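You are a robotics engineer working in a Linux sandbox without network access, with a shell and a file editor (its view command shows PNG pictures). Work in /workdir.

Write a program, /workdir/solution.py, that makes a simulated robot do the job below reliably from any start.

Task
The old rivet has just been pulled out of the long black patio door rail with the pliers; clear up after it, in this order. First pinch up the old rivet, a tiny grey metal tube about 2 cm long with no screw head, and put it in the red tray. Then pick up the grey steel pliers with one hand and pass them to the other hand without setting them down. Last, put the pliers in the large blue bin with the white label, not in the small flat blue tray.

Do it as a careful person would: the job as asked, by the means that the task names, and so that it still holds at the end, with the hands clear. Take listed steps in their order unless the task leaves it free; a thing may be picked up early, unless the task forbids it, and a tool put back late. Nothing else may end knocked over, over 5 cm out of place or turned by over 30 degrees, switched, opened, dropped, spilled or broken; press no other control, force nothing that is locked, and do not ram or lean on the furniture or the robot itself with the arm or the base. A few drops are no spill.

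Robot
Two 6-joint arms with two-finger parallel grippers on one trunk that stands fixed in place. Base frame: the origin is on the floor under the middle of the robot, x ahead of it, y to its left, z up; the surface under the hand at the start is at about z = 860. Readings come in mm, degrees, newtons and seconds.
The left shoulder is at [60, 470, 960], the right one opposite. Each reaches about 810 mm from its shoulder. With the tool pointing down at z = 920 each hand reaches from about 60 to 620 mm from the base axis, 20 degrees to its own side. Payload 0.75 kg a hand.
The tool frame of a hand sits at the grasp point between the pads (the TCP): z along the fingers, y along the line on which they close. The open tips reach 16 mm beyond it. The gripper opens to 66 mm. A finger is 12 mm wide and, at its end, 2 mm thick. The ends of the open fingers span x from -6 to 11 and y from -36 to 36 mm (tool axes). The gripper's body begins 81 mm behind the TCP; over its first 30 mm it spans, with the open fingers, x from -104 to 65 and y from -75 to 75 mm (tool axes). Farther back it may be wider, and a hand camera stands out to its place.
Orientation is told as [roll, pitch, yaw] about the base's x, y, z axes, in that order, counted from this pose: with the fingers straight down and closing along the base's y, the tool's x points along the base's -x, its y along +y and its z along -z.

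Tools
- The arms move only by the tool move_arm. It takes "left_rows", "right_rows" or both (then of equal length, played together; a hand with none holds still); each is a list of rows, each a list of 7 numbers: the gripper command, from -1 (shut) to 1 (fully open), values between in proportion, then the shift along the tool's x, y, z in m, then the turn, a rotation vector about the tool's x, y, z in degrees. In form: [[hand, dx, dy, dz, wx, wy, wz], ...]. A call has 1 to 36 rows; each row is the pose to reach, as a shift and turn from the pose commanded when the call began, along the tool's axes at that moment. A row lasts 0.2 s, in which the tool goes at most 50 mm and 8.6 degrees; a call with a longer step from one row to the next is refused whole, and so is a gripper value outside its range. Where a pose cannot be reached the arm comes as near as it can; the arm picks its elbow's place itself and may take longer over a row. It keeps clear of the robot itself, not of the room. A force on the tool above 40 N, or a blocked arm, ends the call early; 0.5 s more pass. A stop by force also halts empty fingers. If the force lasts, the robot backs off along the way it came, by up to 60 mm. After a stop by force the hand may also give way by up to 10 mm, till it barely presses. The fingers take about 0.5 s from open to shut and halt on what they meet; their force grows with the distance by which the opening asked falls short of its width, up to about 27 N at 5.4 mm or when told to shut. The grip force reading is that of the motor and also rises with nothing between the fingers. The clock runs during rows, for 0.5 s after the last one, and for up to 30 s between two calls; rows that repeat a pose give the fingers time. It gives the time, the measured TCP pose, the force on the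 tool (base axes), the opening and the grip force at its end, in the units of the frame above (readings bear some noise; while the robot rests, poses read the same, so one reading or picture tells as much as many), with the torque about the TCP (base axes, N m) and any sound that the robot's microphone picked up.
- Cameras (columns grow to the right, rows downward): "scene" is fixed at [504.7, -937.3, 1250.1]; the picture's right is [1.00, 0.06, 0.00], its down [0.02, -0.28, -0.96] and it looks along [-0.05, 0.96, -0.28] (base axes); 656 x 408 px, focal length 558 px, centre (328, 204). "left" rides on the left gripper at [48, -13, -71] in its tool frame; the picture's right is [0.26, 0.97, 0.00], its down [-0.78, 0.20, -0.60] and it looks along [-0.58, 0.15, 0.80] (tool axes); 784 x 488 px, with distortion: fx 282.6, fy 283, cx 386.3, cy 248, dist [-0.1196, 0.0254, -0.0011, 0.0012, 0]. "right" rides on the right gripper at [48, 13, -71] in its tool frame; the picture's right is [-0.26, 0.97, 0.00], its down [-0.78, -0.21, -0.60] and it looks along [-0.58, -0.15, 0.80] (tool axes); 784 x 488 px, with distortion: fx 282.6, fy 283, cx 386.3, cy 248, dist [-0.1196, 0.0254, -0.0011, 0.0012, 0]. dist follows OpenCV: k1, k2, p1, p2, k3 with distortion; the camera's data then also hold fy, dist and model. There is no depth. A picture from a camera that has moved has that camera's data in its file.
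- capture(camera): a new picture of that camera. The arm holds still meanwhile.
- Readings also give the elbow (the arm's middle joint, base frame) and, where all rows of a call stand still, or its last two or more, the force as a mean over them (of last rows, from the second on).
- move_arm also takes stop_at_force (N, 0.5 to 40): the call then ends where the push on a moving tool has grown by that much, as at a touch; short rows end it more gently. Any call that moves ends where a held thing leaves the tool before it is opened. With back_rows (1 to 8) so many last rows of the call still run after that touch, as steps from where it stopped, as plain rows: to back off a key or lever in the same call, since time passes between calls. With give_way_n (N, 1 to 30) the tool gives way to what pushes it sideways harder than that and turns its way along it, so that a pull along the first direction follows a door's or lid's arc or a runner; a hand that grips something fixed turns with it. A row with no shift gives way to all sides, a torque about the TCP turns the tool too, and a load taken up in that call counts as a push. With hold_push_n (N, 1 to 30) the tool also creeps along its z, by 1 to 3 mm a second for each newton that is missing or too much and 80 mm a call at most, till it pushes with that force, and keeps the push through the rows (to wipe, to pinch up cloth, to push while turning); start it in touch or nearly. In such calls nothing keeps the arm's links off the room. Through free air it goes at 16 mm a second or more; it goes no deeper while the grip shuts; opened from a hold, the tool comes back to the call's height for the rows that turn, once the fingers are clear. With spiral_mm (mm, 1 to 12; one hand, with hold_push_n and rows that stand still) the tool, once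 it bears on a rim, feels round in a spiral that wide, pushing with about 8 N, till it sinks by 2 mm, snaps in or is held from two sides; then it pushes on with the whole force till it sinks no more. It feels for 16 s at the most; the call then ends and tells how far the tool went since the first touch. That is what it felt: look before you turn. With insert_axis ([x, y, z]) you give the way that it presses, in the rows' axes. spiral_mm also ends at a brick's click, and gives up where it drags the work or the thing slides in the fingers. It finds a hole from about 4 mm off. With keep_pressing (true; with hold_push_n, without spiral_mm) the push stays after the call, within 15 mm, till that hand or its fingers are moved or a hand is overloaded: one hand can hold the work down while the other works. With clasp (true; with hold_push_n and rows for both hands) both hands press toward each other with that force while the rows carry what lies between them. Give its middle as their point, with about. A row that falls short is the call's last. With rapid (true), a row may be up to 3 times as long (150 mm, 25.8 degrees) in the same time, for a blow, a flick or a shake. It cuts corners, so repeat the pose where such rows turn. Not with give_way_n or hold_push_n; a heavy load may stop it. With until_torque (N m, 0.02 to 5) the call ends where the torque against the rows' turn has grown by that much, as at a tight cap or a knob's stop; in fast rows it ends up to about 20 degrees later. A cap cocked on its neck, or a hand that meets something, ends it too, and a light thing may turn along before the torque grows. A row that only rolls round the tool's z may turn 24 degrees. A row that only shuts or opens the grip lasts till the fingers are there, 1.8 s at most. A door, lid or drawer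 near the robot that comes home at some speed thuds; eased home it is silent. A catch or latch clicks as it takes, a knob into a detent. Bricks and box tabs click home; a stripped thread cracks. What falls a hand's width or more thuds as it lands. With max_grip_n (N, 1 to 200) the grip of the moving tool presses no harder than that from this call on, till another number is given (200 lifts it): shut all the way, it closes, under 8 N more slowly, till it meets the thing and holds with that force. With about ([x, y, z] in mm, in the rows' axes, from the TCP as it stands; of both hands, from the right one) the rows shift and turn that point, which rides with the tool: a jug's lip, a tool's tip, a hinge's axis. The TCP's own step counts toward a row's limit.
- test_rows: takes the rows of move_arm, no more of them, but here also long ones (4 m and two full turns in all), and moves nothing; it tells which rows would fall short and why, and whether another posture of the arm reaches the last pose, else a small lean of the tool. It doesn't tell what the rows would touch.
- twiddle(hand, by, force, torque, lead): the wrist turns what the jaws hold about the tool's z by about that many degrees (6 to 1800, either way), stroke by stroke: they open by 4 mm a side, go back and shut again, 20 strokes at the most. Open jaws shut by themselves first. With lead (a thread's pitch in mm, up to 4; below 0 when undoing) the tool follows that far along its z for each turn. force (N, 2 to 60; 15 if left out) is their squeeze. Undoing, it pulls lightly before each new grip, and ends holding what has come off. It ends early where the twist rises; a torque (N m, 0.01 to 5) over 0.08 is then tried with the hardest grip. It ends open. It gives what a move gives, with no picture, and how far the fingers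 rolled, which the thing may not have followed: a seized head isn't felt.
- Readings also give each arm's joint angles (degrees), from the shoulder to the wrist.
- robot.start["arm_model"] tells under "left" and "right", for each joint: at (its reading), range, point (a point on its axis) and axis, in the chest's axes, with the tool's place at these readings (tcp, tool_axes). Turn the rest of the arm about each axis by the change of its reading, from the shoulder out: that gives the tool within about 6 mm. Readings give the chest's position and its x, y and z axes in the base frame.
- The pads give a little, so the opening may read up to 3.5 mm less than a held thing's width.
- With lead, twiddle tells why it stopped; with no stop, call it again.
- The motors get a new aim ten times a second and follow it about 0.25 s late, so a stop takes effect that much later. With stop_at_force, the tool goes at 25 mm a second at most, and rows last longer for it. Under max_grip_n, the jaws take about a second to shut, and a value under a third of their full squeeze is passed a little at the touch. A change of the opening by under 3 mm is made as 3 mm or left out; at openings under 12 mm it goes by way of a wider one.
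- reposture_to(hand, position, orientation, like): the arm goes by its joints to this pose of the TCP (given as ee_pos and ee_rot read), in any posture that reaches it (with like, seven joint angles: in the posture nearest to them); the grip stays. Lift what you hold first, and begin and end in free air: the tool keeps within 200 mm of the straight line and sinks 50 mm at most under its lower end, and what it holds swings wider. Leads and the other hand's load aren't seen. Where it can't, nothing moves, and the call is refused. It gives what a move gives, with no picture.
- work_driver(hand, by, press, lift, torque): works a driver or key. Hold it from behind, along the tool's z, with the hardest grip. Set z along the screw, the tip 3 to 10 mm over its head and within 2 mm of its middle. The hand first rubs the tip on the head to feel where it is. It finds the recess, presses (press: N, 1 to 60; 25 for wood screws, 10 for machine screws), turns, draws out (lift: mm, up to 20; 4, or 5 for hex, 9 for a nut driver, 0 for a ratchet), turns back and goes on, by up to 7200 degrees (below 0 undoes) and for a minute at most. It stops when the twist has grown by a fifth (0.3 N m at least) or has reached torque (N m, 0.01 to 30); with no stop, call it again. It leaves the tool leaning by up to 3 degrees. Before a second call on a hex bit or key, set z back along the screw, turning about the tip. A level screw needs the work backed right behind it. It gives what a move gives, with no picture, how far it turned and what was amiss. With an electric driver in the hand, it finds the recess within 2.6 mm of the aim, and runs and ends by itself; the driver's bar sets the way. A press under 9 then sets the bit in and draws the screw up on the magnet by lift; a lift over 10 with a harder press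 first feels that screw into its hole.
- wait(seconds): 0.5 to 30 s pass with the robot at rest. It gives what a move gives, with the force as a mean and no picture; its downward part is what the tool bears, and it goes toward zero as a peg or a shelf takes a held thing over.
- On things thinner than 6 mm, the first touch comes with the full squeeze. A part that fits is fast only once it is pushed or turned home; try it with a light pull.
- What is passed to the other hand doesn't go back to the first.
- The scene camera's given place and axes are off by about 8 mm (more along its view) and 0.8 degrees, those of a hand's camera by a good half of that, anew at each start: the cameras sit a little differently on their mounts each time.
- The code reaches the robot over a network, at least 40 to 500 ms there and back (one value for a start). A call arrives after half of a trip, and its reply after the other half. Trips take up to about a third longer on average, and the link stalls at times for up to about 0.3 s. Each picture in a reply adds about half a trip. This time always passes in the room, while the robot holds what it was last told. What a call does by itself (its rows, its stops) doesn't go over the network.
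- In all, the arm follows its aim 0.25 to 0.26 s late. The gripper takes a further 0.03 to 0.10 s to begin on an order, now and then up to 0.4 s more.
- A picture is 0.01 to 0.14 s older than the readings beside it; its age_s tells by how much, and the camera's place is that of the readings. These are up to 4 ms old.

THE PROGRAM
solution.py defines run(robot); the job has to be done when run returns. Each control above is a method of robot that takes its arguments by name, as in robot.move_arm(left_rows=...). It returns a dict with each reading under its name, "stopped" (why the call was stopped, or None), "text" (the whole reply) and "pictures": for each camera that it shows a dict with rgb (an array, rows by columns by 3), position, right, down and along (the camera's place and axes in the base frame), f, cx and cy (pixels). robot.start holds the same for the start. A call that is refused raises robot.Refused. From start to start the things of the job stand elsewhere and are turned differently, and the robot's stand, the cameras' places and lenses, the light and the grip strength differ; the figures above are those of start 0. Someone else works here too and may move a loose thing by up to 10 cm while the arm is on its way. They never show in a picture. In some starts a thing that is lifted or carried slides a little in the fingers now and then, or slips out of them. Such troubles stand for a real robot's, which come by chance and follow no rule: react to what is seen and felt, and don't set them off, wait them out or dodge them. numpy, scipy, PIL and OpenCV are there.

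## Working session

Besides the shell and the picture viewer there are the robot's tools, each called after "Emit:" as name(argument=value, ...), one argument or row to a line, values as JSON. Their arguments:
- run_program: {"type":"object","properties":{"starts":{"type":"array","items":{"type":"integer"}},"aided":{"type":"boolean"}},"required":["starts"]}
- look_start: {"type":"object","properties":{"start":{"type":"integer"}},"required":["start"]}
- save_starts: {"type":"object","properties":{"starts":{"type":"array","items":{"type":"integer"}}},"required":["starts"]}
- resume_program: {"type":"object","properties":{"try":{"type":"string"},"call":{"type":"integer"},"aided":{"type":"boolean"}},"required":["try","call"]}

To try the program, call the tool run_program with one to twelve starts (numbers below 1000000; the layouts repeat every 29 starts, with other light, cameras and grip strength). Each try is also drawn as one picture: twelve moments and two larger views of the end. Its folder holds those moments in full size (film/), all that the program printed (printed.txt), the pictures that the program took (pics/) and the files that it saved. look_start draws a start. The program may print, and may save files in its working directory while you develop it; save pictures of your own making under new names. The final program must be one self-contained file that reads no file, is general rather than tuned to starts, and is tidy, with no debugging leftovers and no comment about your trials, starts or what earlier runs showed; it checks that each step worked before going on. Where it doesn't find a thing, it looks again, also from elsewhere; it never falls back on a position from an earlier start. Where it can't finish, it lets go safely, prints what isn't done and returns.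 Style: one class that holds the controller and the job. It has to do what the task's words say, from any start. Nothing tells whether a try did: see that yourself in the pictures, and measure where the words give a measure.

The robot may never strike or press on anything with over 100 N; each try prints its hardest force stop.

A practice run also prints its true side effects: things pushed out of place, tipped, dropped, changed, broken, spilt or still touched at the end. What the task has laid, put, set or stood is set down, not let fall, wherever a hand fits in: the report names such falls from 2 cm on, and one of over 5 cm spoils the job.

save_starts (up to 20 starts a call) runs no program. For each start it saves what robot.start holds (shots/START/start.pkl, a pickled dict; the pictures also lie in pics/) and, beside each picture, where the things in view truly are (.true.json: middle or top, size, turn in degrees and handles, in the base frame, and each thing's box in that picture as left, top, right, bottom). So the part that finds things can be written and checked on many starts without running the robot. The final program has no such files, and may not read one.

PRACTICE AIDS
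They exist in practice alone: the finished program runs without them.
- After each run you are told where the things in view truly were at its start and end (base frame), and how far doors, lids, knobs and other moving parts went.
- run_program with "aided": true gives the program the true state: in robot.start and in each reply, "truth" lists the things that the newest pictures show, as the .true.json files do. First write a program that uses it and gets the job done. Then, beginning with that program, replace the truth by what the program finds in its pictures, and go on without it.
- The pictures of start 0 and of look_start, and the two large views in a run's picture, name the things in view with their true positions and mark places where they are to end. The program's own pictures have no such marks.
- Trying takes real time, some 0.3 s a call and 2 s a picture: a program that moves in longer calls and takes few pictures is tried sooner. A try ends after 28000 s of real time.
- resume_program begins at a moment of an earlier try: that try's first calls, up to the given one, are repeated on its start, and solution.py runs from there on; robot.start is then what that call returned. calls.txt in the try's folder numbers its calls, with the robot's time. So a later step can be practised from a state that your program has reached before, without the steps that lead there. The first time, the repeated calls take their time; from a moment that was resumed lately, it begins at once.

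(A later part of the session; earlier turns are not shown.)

```bash
cd /workdir && cat src/ctl.py
```

```text
from plan import *
class Job:
    """Controls the two arms and does the job.

    A move that is stopped, ends far from its goal or loses a load raises InterruptedError, which ends the present step.
    The next step begins from what the hands hold and the cameras show.
    """

    def __init__(self, robot):
        self.robot, self.state = robot, robot.start
        self.hands = self.left, self.right = self.new_hand('left'), self.new_hand('right')
        self.places, self.tried = {}, []
        self.clutter = np.zeros((2 * int(MAP_HALF // MAP_STEP) + 1,) * 2, bool)
        self.carried, self.fumbled, self.receiver = set(), set(), None
        self.drags = self.failed_passes = 0

    # Controller

    def new_hand(self, name):
        start = self.robot.start
        tool, chain = read_pose(start, name), chain_of(start, name)
        nominal = inv(tool) @ camera_of(start['pictures'][name])
        return Rec(name=name, chain=chain, side=np.sign(chain.shoulder[1]), aim=tool, opening=FULL_OPENING, load=None, exit=None,
                   nominal=nominal, mount=nominal, mount_fit=0.0, tilt=np.eye(3),
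                   home=shift(270, 0.75 * chain.shoulder[1], BENCH_Z + 260) @ DOWN,
                   sag=np.array([0, -1.2, -0.25, 0, -0.1, 0]), friction=np.array([0.19, 0.85, 0.32, 0.23, 0.22, 0.2]))

    def other(self, hand):
        return self.left if hand is self.right else self.right

    def holder(self):
        return next((hand for hand in self.hands if hand.load), None)

    def tool(self, hand):
        """The tool's pose as read, with the tilt that the pictures have shown."""
        return turned(hand.tilt, read_pose(self.state, hand.name))

    def tip(self, hand):
        return carry(self.tool(hand), TIP)

    def joints(self, hand):
        return inverse(hand.chain, read_pose(self.state, hand.name))[0]

    def joints_for(self, hand, tools):
        return inverse(hand.chain, within_reach(hand.chain, turned(hand.tilt.T, tools)))[0]

    def room(self, hand, tools):
        return inverse(hand.chain, turned(hand.tilt.T, tools))[1]

    def width(self, hand):
        return self.state[hand.name + '_grip_width']

    def load_parts(self, hand):
        return [carry(hand.load.pose, part) for part in PLIERS_BLOCKS] if hand.load and hand.load.kind == 'pliers' else []

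    def send(self, hand, aims, **options):
        """Play tool poses as rows."""
        for first in range(0, len(aims), 36):
            part = np.array(aims[first:first + 36])
            steps = inv(hand.aim) @ part
            grip = np.full(len(part), 2 * hand.opening / FULL_OPENING - 1)
            rows = np.column_stack([grip, place_of(steps) / 1000, turn_of(steps)])
            self.state = self.robot.move_arm(**{hand.name + '_rows': rows.tolist()}, **options)
            hand.aim = read_pose(self.state, hand.name) if self.state['stopped'] else part[-1]
            self.check_loads()
            if self.state['stopped']:
                raise InterruptedError(self.state['stopped'])

    def check_loads(self):
        for hand in self.hands:
            if hand.load and self.width(hand) < EMPTY_WIDTH:
                kind, hand.load = hand.load.kind, None
                self.places[kind] = pose(place=self.tip(hand))
                self.fumbled.add(kind)
                raise InterruptedError(f'the {kind} slipped out of the {hand.name} hand')

    def follow(self, hand, path, pace=1.0, free=True):
        """Take the joints along a path, leading each by the sag and friction that it has shown so far.

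        A free move ends with the lead for friction taken back, so that the arm doesn't creep on.
        """
        path = np.unwrap(path, period=360, axis=0)
        if (np.abs(np.clip(path[-1], *hand.chain.limits.T) - path[-1]) > 6).any():
            raise InterruptedError(f'a pose is out of reach for the {hand.name} arm')
        path, leads, way = np.clip(path, *(hand.chain.limits + [2, -2]).T), [], np.zeros(6)
        for step in np.diff(path, axis=0):
            way = np.clip(way + step / 0.12, -1, 1)
            leads.append(hand.sag + hand.friction * way)
        course = np.vstack([inverse(hand.chain, hand.aim)[0], path[1:] + leads])
        poses = forward(hand.chain, course)
        steps = inv(poses[:-1]) @ poses[1:]
        effort = np.max([norm(place_of(steps), axis=1) / 30, norm(turn_of(steps), axis=1) / 5.5,
                         np.abs(np.diff(course, axis=0)).max(1) / 6], 0)
        effort = np.r_[0, np.cumsum(effort + 1e-6)] / pace
        count = int(effort[-1]) + 3
        speed = np.minimum(np.minimum(np.arange(count), np.arange(count)[::-1]) + 1, 3)
        marks = np.cumsum(speed) / speed.sum() * effort[-1]
        rows = np.column_stack([np.interp(marks, effort, column) for column in course.T])
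        ending = [rows[-1], rows[-1], path[-1] + hand.sag] if free else [rows[-1]]
        self.send(hand, forward(hand.chain, np.vstack([rows, *ending])))
        if norm(place_of(forward(hand.chain, path[-1])) - place_of(self.tool(hand))) > 45:
            raise InterruptedError(f'the {hand.name} arm fell short')
        if free:
            miss = np.clip(path[-1] - self.joints(hand), -1.5, 1.5)
            hand.sag += 0.4 * miss
            hand.friction = np.clip(hand.friction + 0.25 * miss * way, 0.05, 1.6)

    def slide(self, hand, goal, pace=0.6, free=True):
        """Move the tool on a straight line."""
        here = self.tool(hand)
        part, step = np.linspace(0, 1, 25)[:, None], inv(here) @ goal
        path = self.joints_for(hand, here @ shift(*(part * place_of(step)).T) @ spin(*(part * turn_of(step)).T))
        self.follow(hand, path, pace, free)

    def settle(self, hand, goal, within=3.0):
        """Slide to a pose and correct until the fingertips are read there."""
        for _ in range(4):
            self.slide(hand, goal)
            if norm(self.tip(hand) - carry(goal, TIP)) < within:
                break

    def rise(self, hand):
        """Leave a tight place by its exit, and take the fingertips up to the height for travel."""
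        if hand.exit is not None:
            goal, hand.exit = hand.exit, None
            self.slide(hand, goal)
        tool = self.tool(hand)
        missing = BENCH_Z + TRAVEL_HEIGHT + (30 if self.load_parts(hand) else 0) - self.tip(hand)[2]
        if missing > 15:
            way = UP if hand.load else unit(UP - tool[:3, 2])
            self.slide(hand, pose(place=way * missing / way[2]) @ tool, 0.5 if hand.load else 0.8)

    def travel(self, hand, goal, opening=FULL_OPENING):
        """Go to a pose by the joints, in an arc that keeps the hand and its load above the things on the bench."""
        self.rise(hand)
        hand.opening = 0 if hand.load else opening
        points = np.vstack([hand_points(FULL_OPENING), *self.load_parts(hand)])
        path = np.linspace(self.joints(hand), self.joints_for(hand, goal), 40)
        arc = np.sin(np.linspace(0, np.pi, 40))[:, None] * [0, -2, 0, 0, 0, 0]
        for _ in range(15):
            lowest = carry(forward(hand.chain, path), points)[..., 2].min(1)
            if lowest.min() > min(lowest[0], lowest[-1], BENCH_Z + TRAVEL_HEIGHT) - 3:
                break
            path = path + arc
        self.follow(hand, path, 0.6 if hand.load else 1.0)

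    def park(self, hand):
        if norm(place_of(self.tool(hand)) - place_of(hand.home)) > 40:
            self.travel(hand, hand.home)

    def set_out(self, hand, goal, opening=FULL_OPENING):
        """Travel with the other arm out of the way."""
        self.park(self.other(hand))
        self.travel(hand, goal, opening)

    def touch(self, hand, goal, steps=8):
        """Bring the fingertips down at a pose, then lower the arm from its shoulder until they bear lightly on what is there."""
        self.slide(hand, goal @ shift(z=-2), 0.35, free=False)
        step = np.degrees(3.5 / norm(self.tip(hand) - hand.chain.shoulder)) * np.eye(6)[1]
        stalls = 0
        for _ in range(steps):
            before = self.tip(hand)[2]
            self.send(hand, [forward(hand.chain, inverse(hand.chain, hand.aim)[0] + step)] * 2)
            stalls = stalls + 1 if before - self.tip(hand)[2] < 1.2 else 0
            if stalls > 1 or stalls and self.state[hand.name + '_contact_force'][2] > 10:
                break

    def grip(self, hand, opening, **options):
        hand.opening = float(np.clip(opening, 0, FULL_OPENING))
        for _ in range(3):
            with suppress(InterruptedError):
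                return self.send(hand, [hand.aim] * 4, **options)

    def seize(self, hand, kind, widths, held, passed=False):
        """Shut the fingers on a thing at a pose in the tool's frame. They open again unless it has the right width.

        Fingers that close on a slant stop half way, so that the arm can follow the lower one down.
        """
        opening, half_way = hand.opening, max(widths[1], 13)
        if 0.1 < abs(self.tool(hand)[2, 1]) and not passed:
            self.grip(hand, half_way)
        self.grip(hand, 0)
        if widths[0] < self.width(hand) < widths[1]:
            hand.load = Rec(kind=kind, pose=held, passed=passed)
            self.carried.add(kind)
        else:
            self.grip(hand, opening)
        return hand.load is not None

    def let_go(self, hand, by=14):
        if hand.load:
            self.places[hand.load.kind] = self.tool(hand) @ hand.load.pose @ shift(PLIERS_MIDDLE * (hand.load.kind == 'pliers'))
        hand.load = None
        self.grip(hand, self.width(hand) + by, max_grip_n=200)

    # Looking

    def view_of(self, hand, picture):
        if hand.mount_fit < 0.85 and self.width(hand) > FULL_OPENING - 1:
            mount, fit = calibrate_mount(picture, hand.nominal, self.width(hand))
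            if fit > hand.mount_fit:
                hand.mount, hand.mount_fit = mount, fit
        tool = turned(hand.tilt, camera_of(picture) @ inv(hand.nominal))
        return make_view(picture, tool, hand.mount, self.width(hand), self.load_parts(hand))

    def look(self, hand):
        return self.view_of(hand, self.robot.capture(camera=hand.name)['pictures'][hand.name])

    def level(self, hand, view, frame):
        """Learn the hand's true tilt from a thing that lies flat; returns that thing's corrected frame."""
        turn = spin(*np.degrees(np.cross(frame[:3, 2], UP)))[:3, :3]
        hand.tilt = turn @ hand.tilt
        correction = turned(turn, view.tool) @ inv(view.tool)
        view.tool, view.camera = correction @ view.tool, correction @ view.camera
        return correction @ frame

    def see_boxes(self, hand, view, below=None):
        """Update the places of the tray and the bin; returns the kinds that the view shows. Less will do of the one below the hand."""
        view.boxes = []
        for kind in sorted(BOXES, key=lambda kind: -getattr(view, kind).sum()):
            doubt = (4, 0.7 if view.boxes else 2.5)
            box = find_box(view, kind, WORK_AREA, 400, doubt, self.places.get(kind), 0.2 if kind == below else 0.3)
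            if box and tilt_of(box.pose) < 9:
                self.places[kind] = box.pose if view.boxes else self.level(hand, view, box.pose)
                view.boxes.append(kind)
        return view.boxes

    def see_clutter(self, view):
        (low, low_seen), (high, high_seen) = (flatten(view, view.clutter, WORK_AREA @ shift(z=z), MAP_HALF, MAP_STEP) for z in (10, 35))
        solid = cv2.morphologyEx(((low > 0.5) & (high > 0.5)).astype(np.uint8), cv2.MORPH_OPEN, np.ones((3, 3))) > 0
        self.clutter = np.where(low_seen & high_seen, solid, self.clutter)

    def gaze(self, hand, target, distance, aside):
        """Look at a place on the bench from above, past the fingertips. With the pliers in them, the clearest sight is sought."""
        parts, eye, way = self.load_parts(hand), place_of(hand.mount), place_of(target) - hand.chain.shoulder
        trial = grid(turn=(-30, 0, 30), pitch=range(-50, 21, 5), across=range(-90, 91, 30) if parts else (0,),
                     up=(-20, 0, 20) if parts else (20,), distance=(distance, distance + 80))
        heading = np.degrees(np.arctan2(way[1], way[0]) - np.arctan(trial.across / 70)) + aside * hand.side + trial.turn
        tools = (levelled(pose(place=place_of(target))) @ spin(z=heading) @ spin(y=trial.pitch) @ DOWN
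                 @ pose(place=-eye - trial.distance[:, None] * unit(TIP + vector(trial.up, trial.across, 0) - eye)))
        lowest = carry(tools, np.vstack([TIP, *parts]))[..., 2].min(1)
        cost = (lack(self.room(hand, tools), 12, 10) + lack(lowest, BENCH_Z + TRAVEL_HEIGHT, 5) + ((trial.pitch - 5) / 20) ** 2
                + (trial.turn / 30) ** 2 + trial.distance / 20)
        if parts:
            blank = make_view(self.robot.start['pictures'][hand.name], np.eye(4), hand.mount, self.width(hand), parts)
            corners = carry(levelled(target), along_edges(box_corners(BOXES['bin']), 20)[0])
            cost -= 25 * project(blank, carry(inv(tools), corners))[1].mean(1)
        self.set_out(hand, tools[cost.argmin()])
        view = self.look(hand)
        self.see_boxes(hand, view)
        self.see_clutter(view)
        return view

    def outlooks(self, kind, hand=None, distance=250):
        """Views from ever more places: of the place where a thing was last seen, then of the whole work area."""
        spots = [shift(x, y, BENCH_Z) for x, y in SURVEY_SPOTS[::1 if kind in ('rivet', 'tray') else -1]]
        hint = self.places.get(kind)
        if hint is not None:
            for aside in (0, 70):
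                yield self.gaze(hand or self.nearer_hand(hint), hint, distance, aside), hint
            spots.sort(key=lambda spot: apart(spot, hint))
        for aside, spot in product((0, -45), spots):
            yield self.gaze(self.nearer_hand(spot), spot, distance, aside), spot

    def nearer_hand(self, frame):
        return self.left if frame[1, 3] > 60 else self.right

    def locate_box(self, kind, hand=None):
        if not any(kind in view.boxes for view, _ in self.outlooks(kind, hand, 290)):
            raise LookupError(f'the {kind} was not found')

    def inside(self, kind, frame):
        return kind in self.places and (np.abs(place_of(inv(self.places[kind]) @ frame)[:2]) < BOXES[kind][:2] / 2).all()

    def box_around(self, frame):
        return next((kind for kind in BOXES if self.inside(kind, frame)), None)

    def first_look(self):
        for hand in self.hands:
            view = self.view_of(hand, self.robot.start['pictures'][hand.name])
            self.see_boxes(hand, view)
            self.see_clutter(view)
            pliers = pliers_by_colour(view, [WORK_AREA @ shift(z=4)], 350, hinges=(9,))
            if pliers:
                self.places['pliers'] = pliers.pose @ shift(PLIERS_MIDDLE)
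            rivet = self.rivet_near(view, levelled(self.tool(hand)), 300)
            if rivet is not None:
                self.places['rivet'] = rivet

    # Choosing poses

    def crowding(self, points, within=None):
< truncated lines 293-405 >
...IP)[2] - carry(tools, TIP[None])[:, 0, 2]) @ tools
        if self.crowding(carry(tools, hand_points(self.width(hand)))).max() > 1:
            return False
        self.settle(hand, tools[0], 6)
        self.follow(hand, self.joints_for(hand, tools), 0.6)
        return True

    def bring(self, hand, kind, plan, heights, low=False):
        """Lower the load into a box in stages, looking at the box from each. A low carry goes straight to the last stage.

        If it doesn't show from the last, the hand looks for it from farther back; a box found in its old place counts as seen.
        """
        confirmed = False
        for _ in range(3):
            skimmed = low and self.skim(hand, shift(z=heights[-1]) @ plan(hand).tool)
            if not skimmed:
                self.set_out(hand, shift(z=heights[0]) @ plan(hand).tool)
            for height in (() if skimmed else heights[:-1]) + heights[-1:] * 4:
                before = self.places[kind]
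                if height < heights[0]:
                    self.settle(hand, shift(z=height) @ plan(hand).tool, 5)
                seen = kind in self.see_boxes(hand, self.look(hand), kind)
                confirmed = confirmed or seen and height == heights[-1]
                if height == heights[-1] and apart(self.places[kind], before) < 8:
                    break
            if confirmed:
                goal = plan(hand).tool
                self.settle(hand, shift(z=heights[-1] - 12) @ goal)
                return self.slide(hand, goal, 0.35)
            self.locate_box(kind, hand)
            confirmed = apart(self.places[kind], before) < 25
        raise InterruptedError(f'the {kind} is not where it was seen')

    def put_down(self, hand, next_hand=None):
        """Lay what a hand holds on a free place of the bench, within reach of the hand that is to take it up again."""
        trial = grid(x=range(340, 641, 30), y=range(-330, 331, 30), yaw=range(0, 360, 30))
        lying = shift(trial.x, trial.y, BENCH_Z + PLIERS_THICKNESS / 2) @ spin(z=trial.yaw) @ shift(-PLIERS_MIDDLE)
        tools = lying @ inv(hand.load.pose)
        cost = self.crowding(carry(lying, pliers_points(25))) + apart(tools, self.tool(hand)) / 200
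        cost += lack(560, apart(tools, pose(place=(next_hand or hand).chain.shoulder)), 30)
        best, _ = self.choose(hand, tools, cost + (self.joints_for(hand, tools)[:, 5] / 150) ** 2, 44)
        self.set_out(hand, shift(z=TRAVEL_HEIGHT) @ tools[best])
        self.touch(hand, shift(z=8) @ tools[best])
        self.let_go(hand)

    # The rivet

    def rivet_near(self, view, spot, radius, least=0.48):
        """The ground under the rivet near a spot, or None. A mark that could not be pinched up in many tries doesn't count."""
        rivet = find_rivet(view, levelled(spot), radius, least)
        return None if rivet is None or sum(apart(tool, rivet) < 25 for tool in self.tried) > 6 else rivet

    def locate_rivet(self):
        """Where the rivet lies. Once it has been carried, the tray is searched first."""
        for view, spot in self.outlooks('rivet'):
            if 'rivet' in self.carried and 'tray' in view.boxes and foreign_area(view, self.places['tray'], 'tray') > 30:
                return self.places['tray']
            rivet = self.rivet_near(view, spot, 190)
            if rivet is not None:
                return rivet
        raise LookupError('the rivet was not found')

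    def pinch_rivet(self, hand, rivet):
        """Go down on the rivet and pinch it. Looks on the way correct the aim, or end the try if it has been moved."""
        grasp = self.rivet_grasp(hand, rivet)
        if not self.approach(hand, rivet @ grasp.tool, grasp.opening):
            return
        hand.opening = grasp.opening
        for height, tolerance in ((55, 35), (18, 10)):
            self.settle(hand, rivet @ grasp.tool @ shift(z=-height))
            seen = self.rivet_near(self.look(hand), rivet, 45, 0.38)
            if seen is None:
                return
            self.places['rivet'] = seen = seen if seen[:3, 0] @ rivet[:3, 0] > 0 else seen @ spin(z=180)
            if apart(seen, rivet) > tolerance or abs(turn_of(inv(rivet) @ seen)[2]) > 25:
                return
            rivet = seen
        self.touch(hand, rivet @ grasp.tool)
        self.seize(hand, 'rivet', grasp.widths, inv(grasp.tool))

    def clear_rivet(self):
        """Take the next step with the rivet. True once it is seen in the tray."""
        hand = self.holder()
        if hand:
            self.bring(hand, 'tray', self.rivet_drop, (130, 38), low=True)
            self.let_go(hand, 12)
            return False
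        self.places['rivet'] = rivet = self.locate_rivet()
        if self.inside('tray', rivet):
            return True
        for kind in BOXES:
            if kind not in self.places:
                self.locate_box(kind)
        self.pinch_rivet(min(self.hands, key=lambda hand: self.rivet_grasp(hand, rivet).cost + self.rivet_drop(hand).cost), rivet)
        return False

    # The pliers

    def pliers_near(self, view, spot):
        """The pliers as a view shows them: on the bench, or once they have been carried, in the bin or propped up on something."""
        flat = levelled(spot, BENCH_Z + PLIERS_THICKNESS / 2) @ shift(-PLIERS_MIDDLE)
        found = [pliers_by_colour(view, [flat], 200, doubt=(4, 1.5 if view.boxes else 2.5))]
        if 'pliers' in self.carried and 'bin' in view.boxes:
            floors = self.places['bin'] @ shift(-PLIERS_MIDDLE, 0, BOX_WALL + PLIERS_THICKNESS / 2 + np.array([0, 15]))
            found.append(pliers_by_edges(peer_into(view, self.places['bin'], 'bin'), floors, 50, 180, (0, 10, 22), (6, 6)))
        if 'pliers' in self.carried and not any(pliers and pliers.fit > 0.75 for pliers in found):
            found.append(pliers_by_colour(view, shift(z=np.array([12, 35, 60])) @ flat, 200, doubt=(15, 15)))
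        return max((pliers for pliers in found if pliers and pliers.fit > 0.62), key=lambda pliers: pliers.gain, default=None)

    def locate_pliers(self):
        """Where the pliers lie. If their shape can't be made out after they were left in the bin, steel in the bin will do."""
        for count, (view, spot) in enumerate(self.outlooks('pliers')):
            pliers = self.pliers_near(view, spot)
            filled = self.receiver and 'bin' in view.boxes and foreign_area(view, self.places['bin'], 'bin') > 1000
            if filled and not (pliers and pliers.fit > 0.7):
                pliers = Rec(pose=self.places['bin'] @ diagonals()[0], hinge=0.0) if count else None
            if pliers:
                self.places['pliers'] = pliers.pose @ shift(PLIERS_MIDDLE)
                return pliers
        raise LookupError('the pliers were not found')

    def next_grasp(self, pliers):
        """The hand that is to pick the pliers up, its grasp, and whether that hand has already been passed them."""
        if self.receiver:
            grasp = self.pliers_grasp(self.receiver, pliers, 'balance')
            if grasp.cost < 40:
                return self.receiver, grasp, True
        options = [(hand, self.pliers_grasp(hand, pliers, 'handle'), False) for hand in self.hands]
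        return min(options, key=lambda option: option[1].cost + self.taking(self.other(option[0])).cost)

    def grasp_pliers(self, pliers):
        """Go down on the pliers and grip them. Looks on the way correct the aim, or end the try if they have been moved.

        A handle caught across its corners would not stay in the fingers, so that hold only serves to draw them nearer.
        """
        def goal(back=0):
            return pliers.pose @ grip_line(grasp.x, grasp.side, pliers.hinge) @ grasp.tool @ shift(z=-back)

        hand, grasp, passed = self.next_grasp(pliers)
        propped = goal()[2, 3] > BENCH_Z + TIP[2] + 12 or tilt_of(pliers.pose) > 7
        if not self.approach(hand, goal(), grasp.opening):
            return
        for back, opening, tolerance, doubt in ((75, FULL_OPENING, 35, (4, 2)), (24, grasp.opening, 10, (1.5, 0.7))):
            hand.opening = opening
            self.settle(hand, goal(back))
            pliers = pliers_by_colour(self.look(hand), [pliers.pose], tolerance, 15, (pliers.hinge,), (8, 6) if propped else doubt)
            if pliers is None:
                return
            self.places['pliers'] = pliers.pose @ shift(PLIERS_MIDDLE)
        self.touch(hand, goal(), 3 if propped else 8)
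        if self.seize(hand, 'pliers', HANDLE_WIDTHS if grasp.side else BODY_WIDTHS, grasp.held):
            hand.load.passed, hand.load.side = passed, grasp.side
            askew = grasp.side and not propped and self.width(hand) > SQUARE_HANDLE_WIDTH and self.drags < 3
            if askew or not grasp.final:
                self.draw_nearer(hand, pliers.pose)

    def draw_nearer(self, hand, pliers):
        """Slide the gripped pliers over free bench toward the hand's shoulder, and let go."""
        way = hand.chain.shoulder - place_of(pliers)
        trial = grid(length=range(30, 131, 20), angle=np.arctan2(way[1], way[0]) + np.radians(range(-75, 76, 15)))
        moves = vector(trial.length * np.cos(trial.angle), trial.length * np.sin(trial.angle), 0)
        swept = np.concatenate([carry(pliers, pliers_points(10)) + part * moves[:, None] for part in (0.5, 1)], 1)
        beyond = norm((place_of(pliers @ shift(-75)) + moves - hand.chain.shoulder)[:, :2], axis=1) - 620
        tools = pose(place=moves + [0, 0, 2]) @ self.tool(hand)
        cost = (self.crowding(swept) + self.crowding(carry(tools, hand_points(50))) + (np.maximum(beyond, 0) / 25) ** 2
                + trial.length / 100 + (np.abs(self.joints_for(hand, tools) - self.joints(hand)).max(1) / 60) ** 4)
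        self.drags += 1
        try:
            self.slide(hand, tools[cost.argmin()], 0.35)
            self.slide(hand, shift(z=-2) @ tools[cost.argmin()], 0.35, free=False)
        finally:
            self.let_go(hand)

    def pass_pliers(self, giver):
        """Hand the pliers over. The giver opens only once the other hand has them.

        If they can't be seen or gripped, they are laid down for a new start; only after that is the way in tried unseen.
        """
        def goal(back=0):
            shut = shift(TAKE_AT) @ spin(z=giver.load.side * pliers.hinge / 2) @ shift(-TAKE_AT)
            return pliers.pose @ shut @ inv(taken) @ shift(z=-back)

        taker = self.other(giver)
        taken = self.taking(taker).held
        self.set_out(giver, self.meeting(giver, taken))
        pinch = self.tool(giver) @ shift(*TIP)
        guesses = pinch @ spin(y=np.arange(-40, 41, 10)) @ TIP_TO_TOOL @ giver.load.pose @ FLIP
        for attempt, aside in enumerate((0, 25, -25)):
            pliers = Rec(pose=self.tool(giver) @ giver.load.pose @ FLIP, hinge=3.0)
            self.travel(taker, goal(125) @ shift(y=aside))
            view = self.look(taker)
            seen = pliers_by_edges(view, guesses, 50, 20, (0, 8, 16, 25), (12, 8))
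            if seen is None and (attempt < 2 or not self.failed_passes):
                continue
            pliers = follow_pliers(view, seen or pliers, 24)
            self.settle(taker, goal(100), 10)
            taker.exit = self.tool(taker)
            for back, radius in ((70, 24), (45, 16), (25, 10)):
                self.settle(taker, goal(back), 5)
                pliers = follow_pliers(self.look(taker), pliers, radius)
            self.settle(taker, goal())
            if self.seize(taker, 'pliers', BODY_WIDTHS, taken, passed=True):
                giver.exit, taker.exit = self.tool(giver) @ shift(z=-100), None
                return self.let_go(giver, 16)
        self.failed_passes += 1
        self.put_down(giver)
        if self.failed_passes > 3:
            raise LookupError('the other hand does not get hold of the pliers')

    def stow_pliers(self, hand):
        """Lay the pliers along the bin's diagonal."""
        self.rise(self.other(hand))
        self.receiver = hand
        along = np.interp(self.width(hand), *BODY_TAPER) - place_of(inv(hand.load.pose) @ shift(*TIP) @ shift(z=-TAKE_DEPTH))[0]
        hand.load.pose = hand.load.pose @ shift(-along)
        self.bring(hand, 'bin', lambda hand: self.stowing(hand, hand.load.pose[None]), (150, 110, 80))
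        hand.exit = shift(z=TRAVEL_HEIGHT) @ self.tool(hand)
        self.grip(hand, 0, max_grip_n=3)
        self.let_go(hand)

    def clear_pliers(self):
        """Take the next step with the pliers. True once they have been passed and are seen in the bin.

        Where the other hand could not reach the bin, they are laid down for it, so that the pass goes the other way.
        """
        hand = self.holder()
        if hand is None:
            pliers = self.locate_pliers()
            balance = pliers.pose @ shift(PLIERS_BALANCE)
            if self.receiver and self.inside('bin', balance) and balance[2, 3] < self.places['bin'][2, 3] + 45:
                return True
            self.grasp_pliers(pliers)
        elif hand.load.passed:
            self.stow_pliers(hand)
        elif self.taking(self.other(hand)).cost > self.taking(hand).cost + HOPELESS:
            self.put_down(hand, self.other(hand))
        else:
            self.pass_pliers(hand)
        return False

    # The whole job

    def survey(self):
        """Have the hand that will hold the pliers last look at the bin."""
        self.locate_box('bin', self.other(self.nearer_hand(self.places.get('pliers', WORK_AREA))))
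        return True

    def withdraw(self):
        for hand in self.hands:
            if hand.load:
                self.put_down(hand)
        for hand in sorted(self.hands, key=lambda hand: hand.exit is None):
            self.park(hand)
        return True

    def persist(self, step, tries):
        """Repeat a step until it reports success. False if it never does."""
        for _ in range(tries):
            try:
                if step():
                    return True
            except InterruptedError as stop:
                print(f'Trying again: {stop}.')
            except (LookupError, self.robot.Refused) as trouble:
                print(f'Giving up: {trouble}.')
                break
        return False

    def run(self):
        self.first_look()
        rivet_done = self.persist(self.clear_rivet, 16)
        pliers_done = rivet_done and self.persist(self.survey, 3) and self.persist(self.clear_pliers, 30)
        if pliers_done and 'pliers' in self.fumbled:
            rivet_done = self.persist(self.clear_rivet, 8)
        clear = self.persist(self.withdraw, 4)
        for done, step in ((rivet_done, 'put the rivet in the red tray'), (self.receiver, 'pass the pliers to the other hand'),
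                           (pliers_done, 'put the pliers in the blue bin'), (clear, 'take the hands clear')):
            print('Done:' if done else 'Not done:', step)


def run(robot):
    Job(robot).run()
```

```bash
cd /workdir && sed -n 288,410p src/ctl.py
```

```text
                self.places['rivet'] = rivet

    # Choosing poses

    def crowding(self, points, within=None):
        """A cost for sets of points that come near the tray, the bin or other things on the bench."""
        cost = sum(lack(box_gap(self.places[kind], size, points, kind == within).min(-1), 11, 2.5)
                   for kind, size in BOXES.items() if kind in self.places)
        free = np.minimum(cv2.distanceTransform((~self.clutter).astype(np.uint8), cv2.DIST_L2, 3), 50) * MAP_STEP
        side = sample(free, (points - place_of(WORK_AREA))[..., :2] / MAP_STEP + len(free) // 2)
        return cost + (0 if within else lack(np.maximum(side, points[..., 2] - BENCH_Z - 50).min(-1), 20, 8))

    def choose(self, hand, tools, cost, opening, within=None):
        """The index and the cost of the best of some tool poses for a hand. Poses that were tried before count for less."""
        room = self.room(hand, tools)
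        cost = cost + lack(room, 6, 8) + lack(room, 0, 0.7)
        for tool in self.tried:
            cost += 2.5 * np.exp(-(apart(tools, tool) / 30) ** 2 - (norm(turn_of(inv(tool) @ tools), axis=1) / 25) ** 2)
        short = np.argsort(cost)[:1500]
        points = hand_points(opening)
        placed = carry(tools[short], points)
        cost = cost[short] + self.crowding(placed, within) + lack(placed[:, points[:, 2] < -70, 2].min(1), BENCH_Z + 35, 5)
        return short[cost.argmin()], cost.min()

    def rivet_grasp(self, hand, rivet):
        """The tool's pose for pinching the rivet, in the frame of the ground under it."""
        options = []
        for yaws, opening, widths, extra in RIVET_PINCHES:
            trial = grid(yaw=yaws, pitch=range(-40, 41, 5), roll=range(-12, 13, 4))
            grasps = on_ground(leaning(trial.yaw, trial.pitch, trial.roll), opening)
            cost = ((trial.roll / 8) ** 2 + (trial.pitch / 25) ** 2 + (np.sin(np.radians(2 * trial.yaw)) / 0.38) ** 2
                    + (self.joints_for(hand, rivet @ grasps)[:, 5] / 200) ** 2 + extra)
            best, cost = self.choose(hand, rivet @ grasps, cost, opening)
            options.append(Rec(tool=grasps[best], opening=opening, widths=widths, cost=cost))
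        return min(options, key=lambda option: option.cost)

    def rivet_drop(self, hand):
        """The tool's pose for leaving the rivet on the tray's floor."""
        tray = self.places['tray']
        way = place_of(tray) - hand.chain.shoulder
        trial = grid(back=(0, 15, 30), yaw=(-30, 0, 30), pitch=range(-45, 1, 3), lift=(0, 6, 12))
        tools = (pose(place=place_of(tray)) @ spin(z=np.degrees(np.arctan2(way[1], way[0])))
                 @ shift(-trial.back, 0, BOX_WALL + 5 + trial.lift) @ on_ground(leaning(trial.yaw, trial.pitch, 0), 6))
        cost = (trial.back / 20) ** 2 + (trial.yaw / 40) ** 2 + (trial.pitch / 30) ** 2 + (trial.lift / 7) ** 2
        best, cost = self.choose(hand, tools, cost, 34, 'tray')
        return Rec(tool=tools[best], cost=cost)

    def pliers_grasp(self, hand, pliers, wanted):
        """The best grasp of the lying pliers; those not of the wanted kind only serve to draw them nearer."""
        options = []
        for kind, (xs, sides, rolls, opening) in PLIERS_GRASPS.items():
            trial = grid(x=xs, side=sides, yaw=(0, 180), pitch=range(-40, 41, 5), roll=range(-rolls, rolls + 1, 4))
            lines = grip_line(trial.x, trial.side, pliers.hinge)
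            grasps = shift(z=-PLIERS_THICKNESS / 2) @ on_ground(leaning(trial.yaw, trial.pitch, trial.roll), opening)
            tools = pliers.pose @ lines @ grasps
            cost = ((trial.roll / (12 if any(sides) else 3)) ** 2 + (trial.pitch / 25) ** 2 + ((trial.x - xs[0]) / 25) ** 2 + trial.yaw / 300
                    + (self.joints_for(hand, tools)[:, 5] / 250) ** 2 + 6 * (kind != wanted))
            if kind == wanted == 'balance':
                stowing = np.array([self.stowing(hand, held[None]).cost for held in inv(lines @ grasps)[trial.roll == 0]])
                cost += np.repeat(stowing - stowing.min(), len(cost) // len(stowing)) / 10
            best, cost = self.choose(hand, tools, cost, opening, self.box_around(pliers.pose @ shift(PLIERS_BALANCE)))
            square = lines[best] @ shift(z=-PLIERS_THICKNESS / 2) @ on_ground(leaning(trial.yaw[best], trial.pitch[best], 0), opening)
            options.append(Rec(final=kind == wanted, x=trial.x[best], side=trial.side[best], tool=grasps[best], held=inv(square),
                               opening=opening, cost=cost))
        return min(options, key=lambda option: option.cost)

    def stowing(self, hand, holds):
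        """The best of the given holds of the pliers, and the tool's pose for laying them on the bin's floor."""
        trial = grid(hold=range(len(holds)), way=range(4), slope=(-24, -17, -11, -5, 0, 5, 10), roll=range(-15, 16, 5),
                     lift=(0, 4, 8, 12, 16, 20, 25, 30, 36))
        hold = trial.hold.astype(int)
        lying = diagonals()[trial.way.astype(int)] @ shift(PLIERS_BALANCE) @ spin(y=-trial.slope) @ spin(x=trial.roll) @ shift(-PLIERS_BALANCE)
        tools = lying @ inv(holds)[hold]
        lowest = np.minimum(carry(lying, pliers_points())[..., 2].min(1), carry(tools, fingertips(44))[..., 2].min(1))
        raised = shift(z=BOX_WALL + 1 + trial.lift - lowest)
        tools = self.places['bin'] @ raised @ tools
        fall = (raised @ lying @ shift(PLIERS_BALANCE))[:, 2, 3] - BOX_WALL - PLIERS_THICKNESS / 2
        cost = ((fall / 7) ** 2 + lack(-fall, -38, 1) + ((180 - tilt_of(tools)) / 30) ** 2 + (trial.slope / 12) ** 2
                + (self.joints_for(hand, tools)[:, 5] / 150) ** 2)
        best, cost = self.choose(hand, tools, cost, 44, 'bin')
        return Rec(held=holds[hold[best]], tool=tools[best], fall=fall[best], cost=cost)

    def taking(self, hand):
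        return self.stowing(hand, body_holds(180, -np.arange(0, 37, 4.0)))

    def meeting(self, giver, taken):
        """The giver's pose for the pass. The pliers hang head down between the hands, so that they can't topple in the pinch."""
        taker = self.other(giver)
        side = taker.side
        trial = grid(x=(400, 440, 480), y=(-90, -30, 30), z=(180, 220, 260), yaw=range(-30, 31, 15), tip=range(-20, 31, 10), turn=(-20, 0, 20))
        frames = (shift(trial.x, side * trial.y, BENCH_Z + trial.z) @ spin(z=trial.yaw) @ spin(x=side * trial.tip) @ spin(y=trial.turn)
                  @ pose(np.column_stack([-UP, [-side, 0, 0], [0, side, 0]])) @ shift(-PLIERS_BALANCE))
        giving, taking = frames @ FLIP @ inv(giver.load.pose), frames @ inv(taken)
        cost = (trial.yaw / 40) ** 2 + (trial.turn / 20) ** 2 + ((trial.tip - 5) / 15) ** 2 + trial.z / 100 + ((trial.y + 30) / 100) ** 2
        cost += np.minimum(self.crowding(vector(trial.x, side * trial.y, BENCH_Z)[:, None] + rectangle((90, 90))[0] @ np.eye(2, 3)), 1)
        for hand, tools in ((giver, giving), (taker, taking), (taker, taking @ shift(z=-120))):
            joints = self.joints_for(hand, tools)
            lowest = carry(tools, np.vstack([hand_points(FULL_OPENING), [0, 0, -hand.chain.hand - 30]]))[..., 2].min(1)
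            cost += lack(self.room(hand, tools), 30, 8) + lack(joints[:, 4], 30, 8) + (joints[:, 3] / 150) ** 2 + (joints[:, 5] / 200) ** 2
            cost += lack(lowest, BENCH_Z + 110, 10)
        return giving[cost.argmin()]

    # Reaching, carrying and setting down

    def approach(self, hand, grasp, opening):
        """Travel to a place above a grasp. False if a box has meanwhile been moved into its way."""
        points, within = carry(grasp, hand_points(opening)), self.box_around(grasp)
        before = self.crowding(points, within)
        self.tried.append(grasp)
        self.set_out(hand, grasp @ shift(z=-TRAVEL_HEIGHT - 20))
        self.see_boxes(hand, self.look(hand))
        return self.crowding(points, within) < 2 * before + 15

    def skim(self, hand, goal):
        """Carry a small load at the height of its goal, so that it can't fall far. False if something stands in that way."""
        path = np.linspace(self.joints(hand), self.joints_for(hand, goal), 25)
        tools = turned(hand.tilt, forward(hand.chain, path))
        tools = shift(z=carry(goal, TIP)[2] - carry(tools, TIP[None])[:, 0, 2]) @ tools
        if self.crowding(carry(tools, hand_points(self.width(hand)))).max() > 1:
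            return False
        self.settle(hand, tools[0], 6)
        self.follow(hand, self.joints_for(hand, tools), 0.6)
        return True
```

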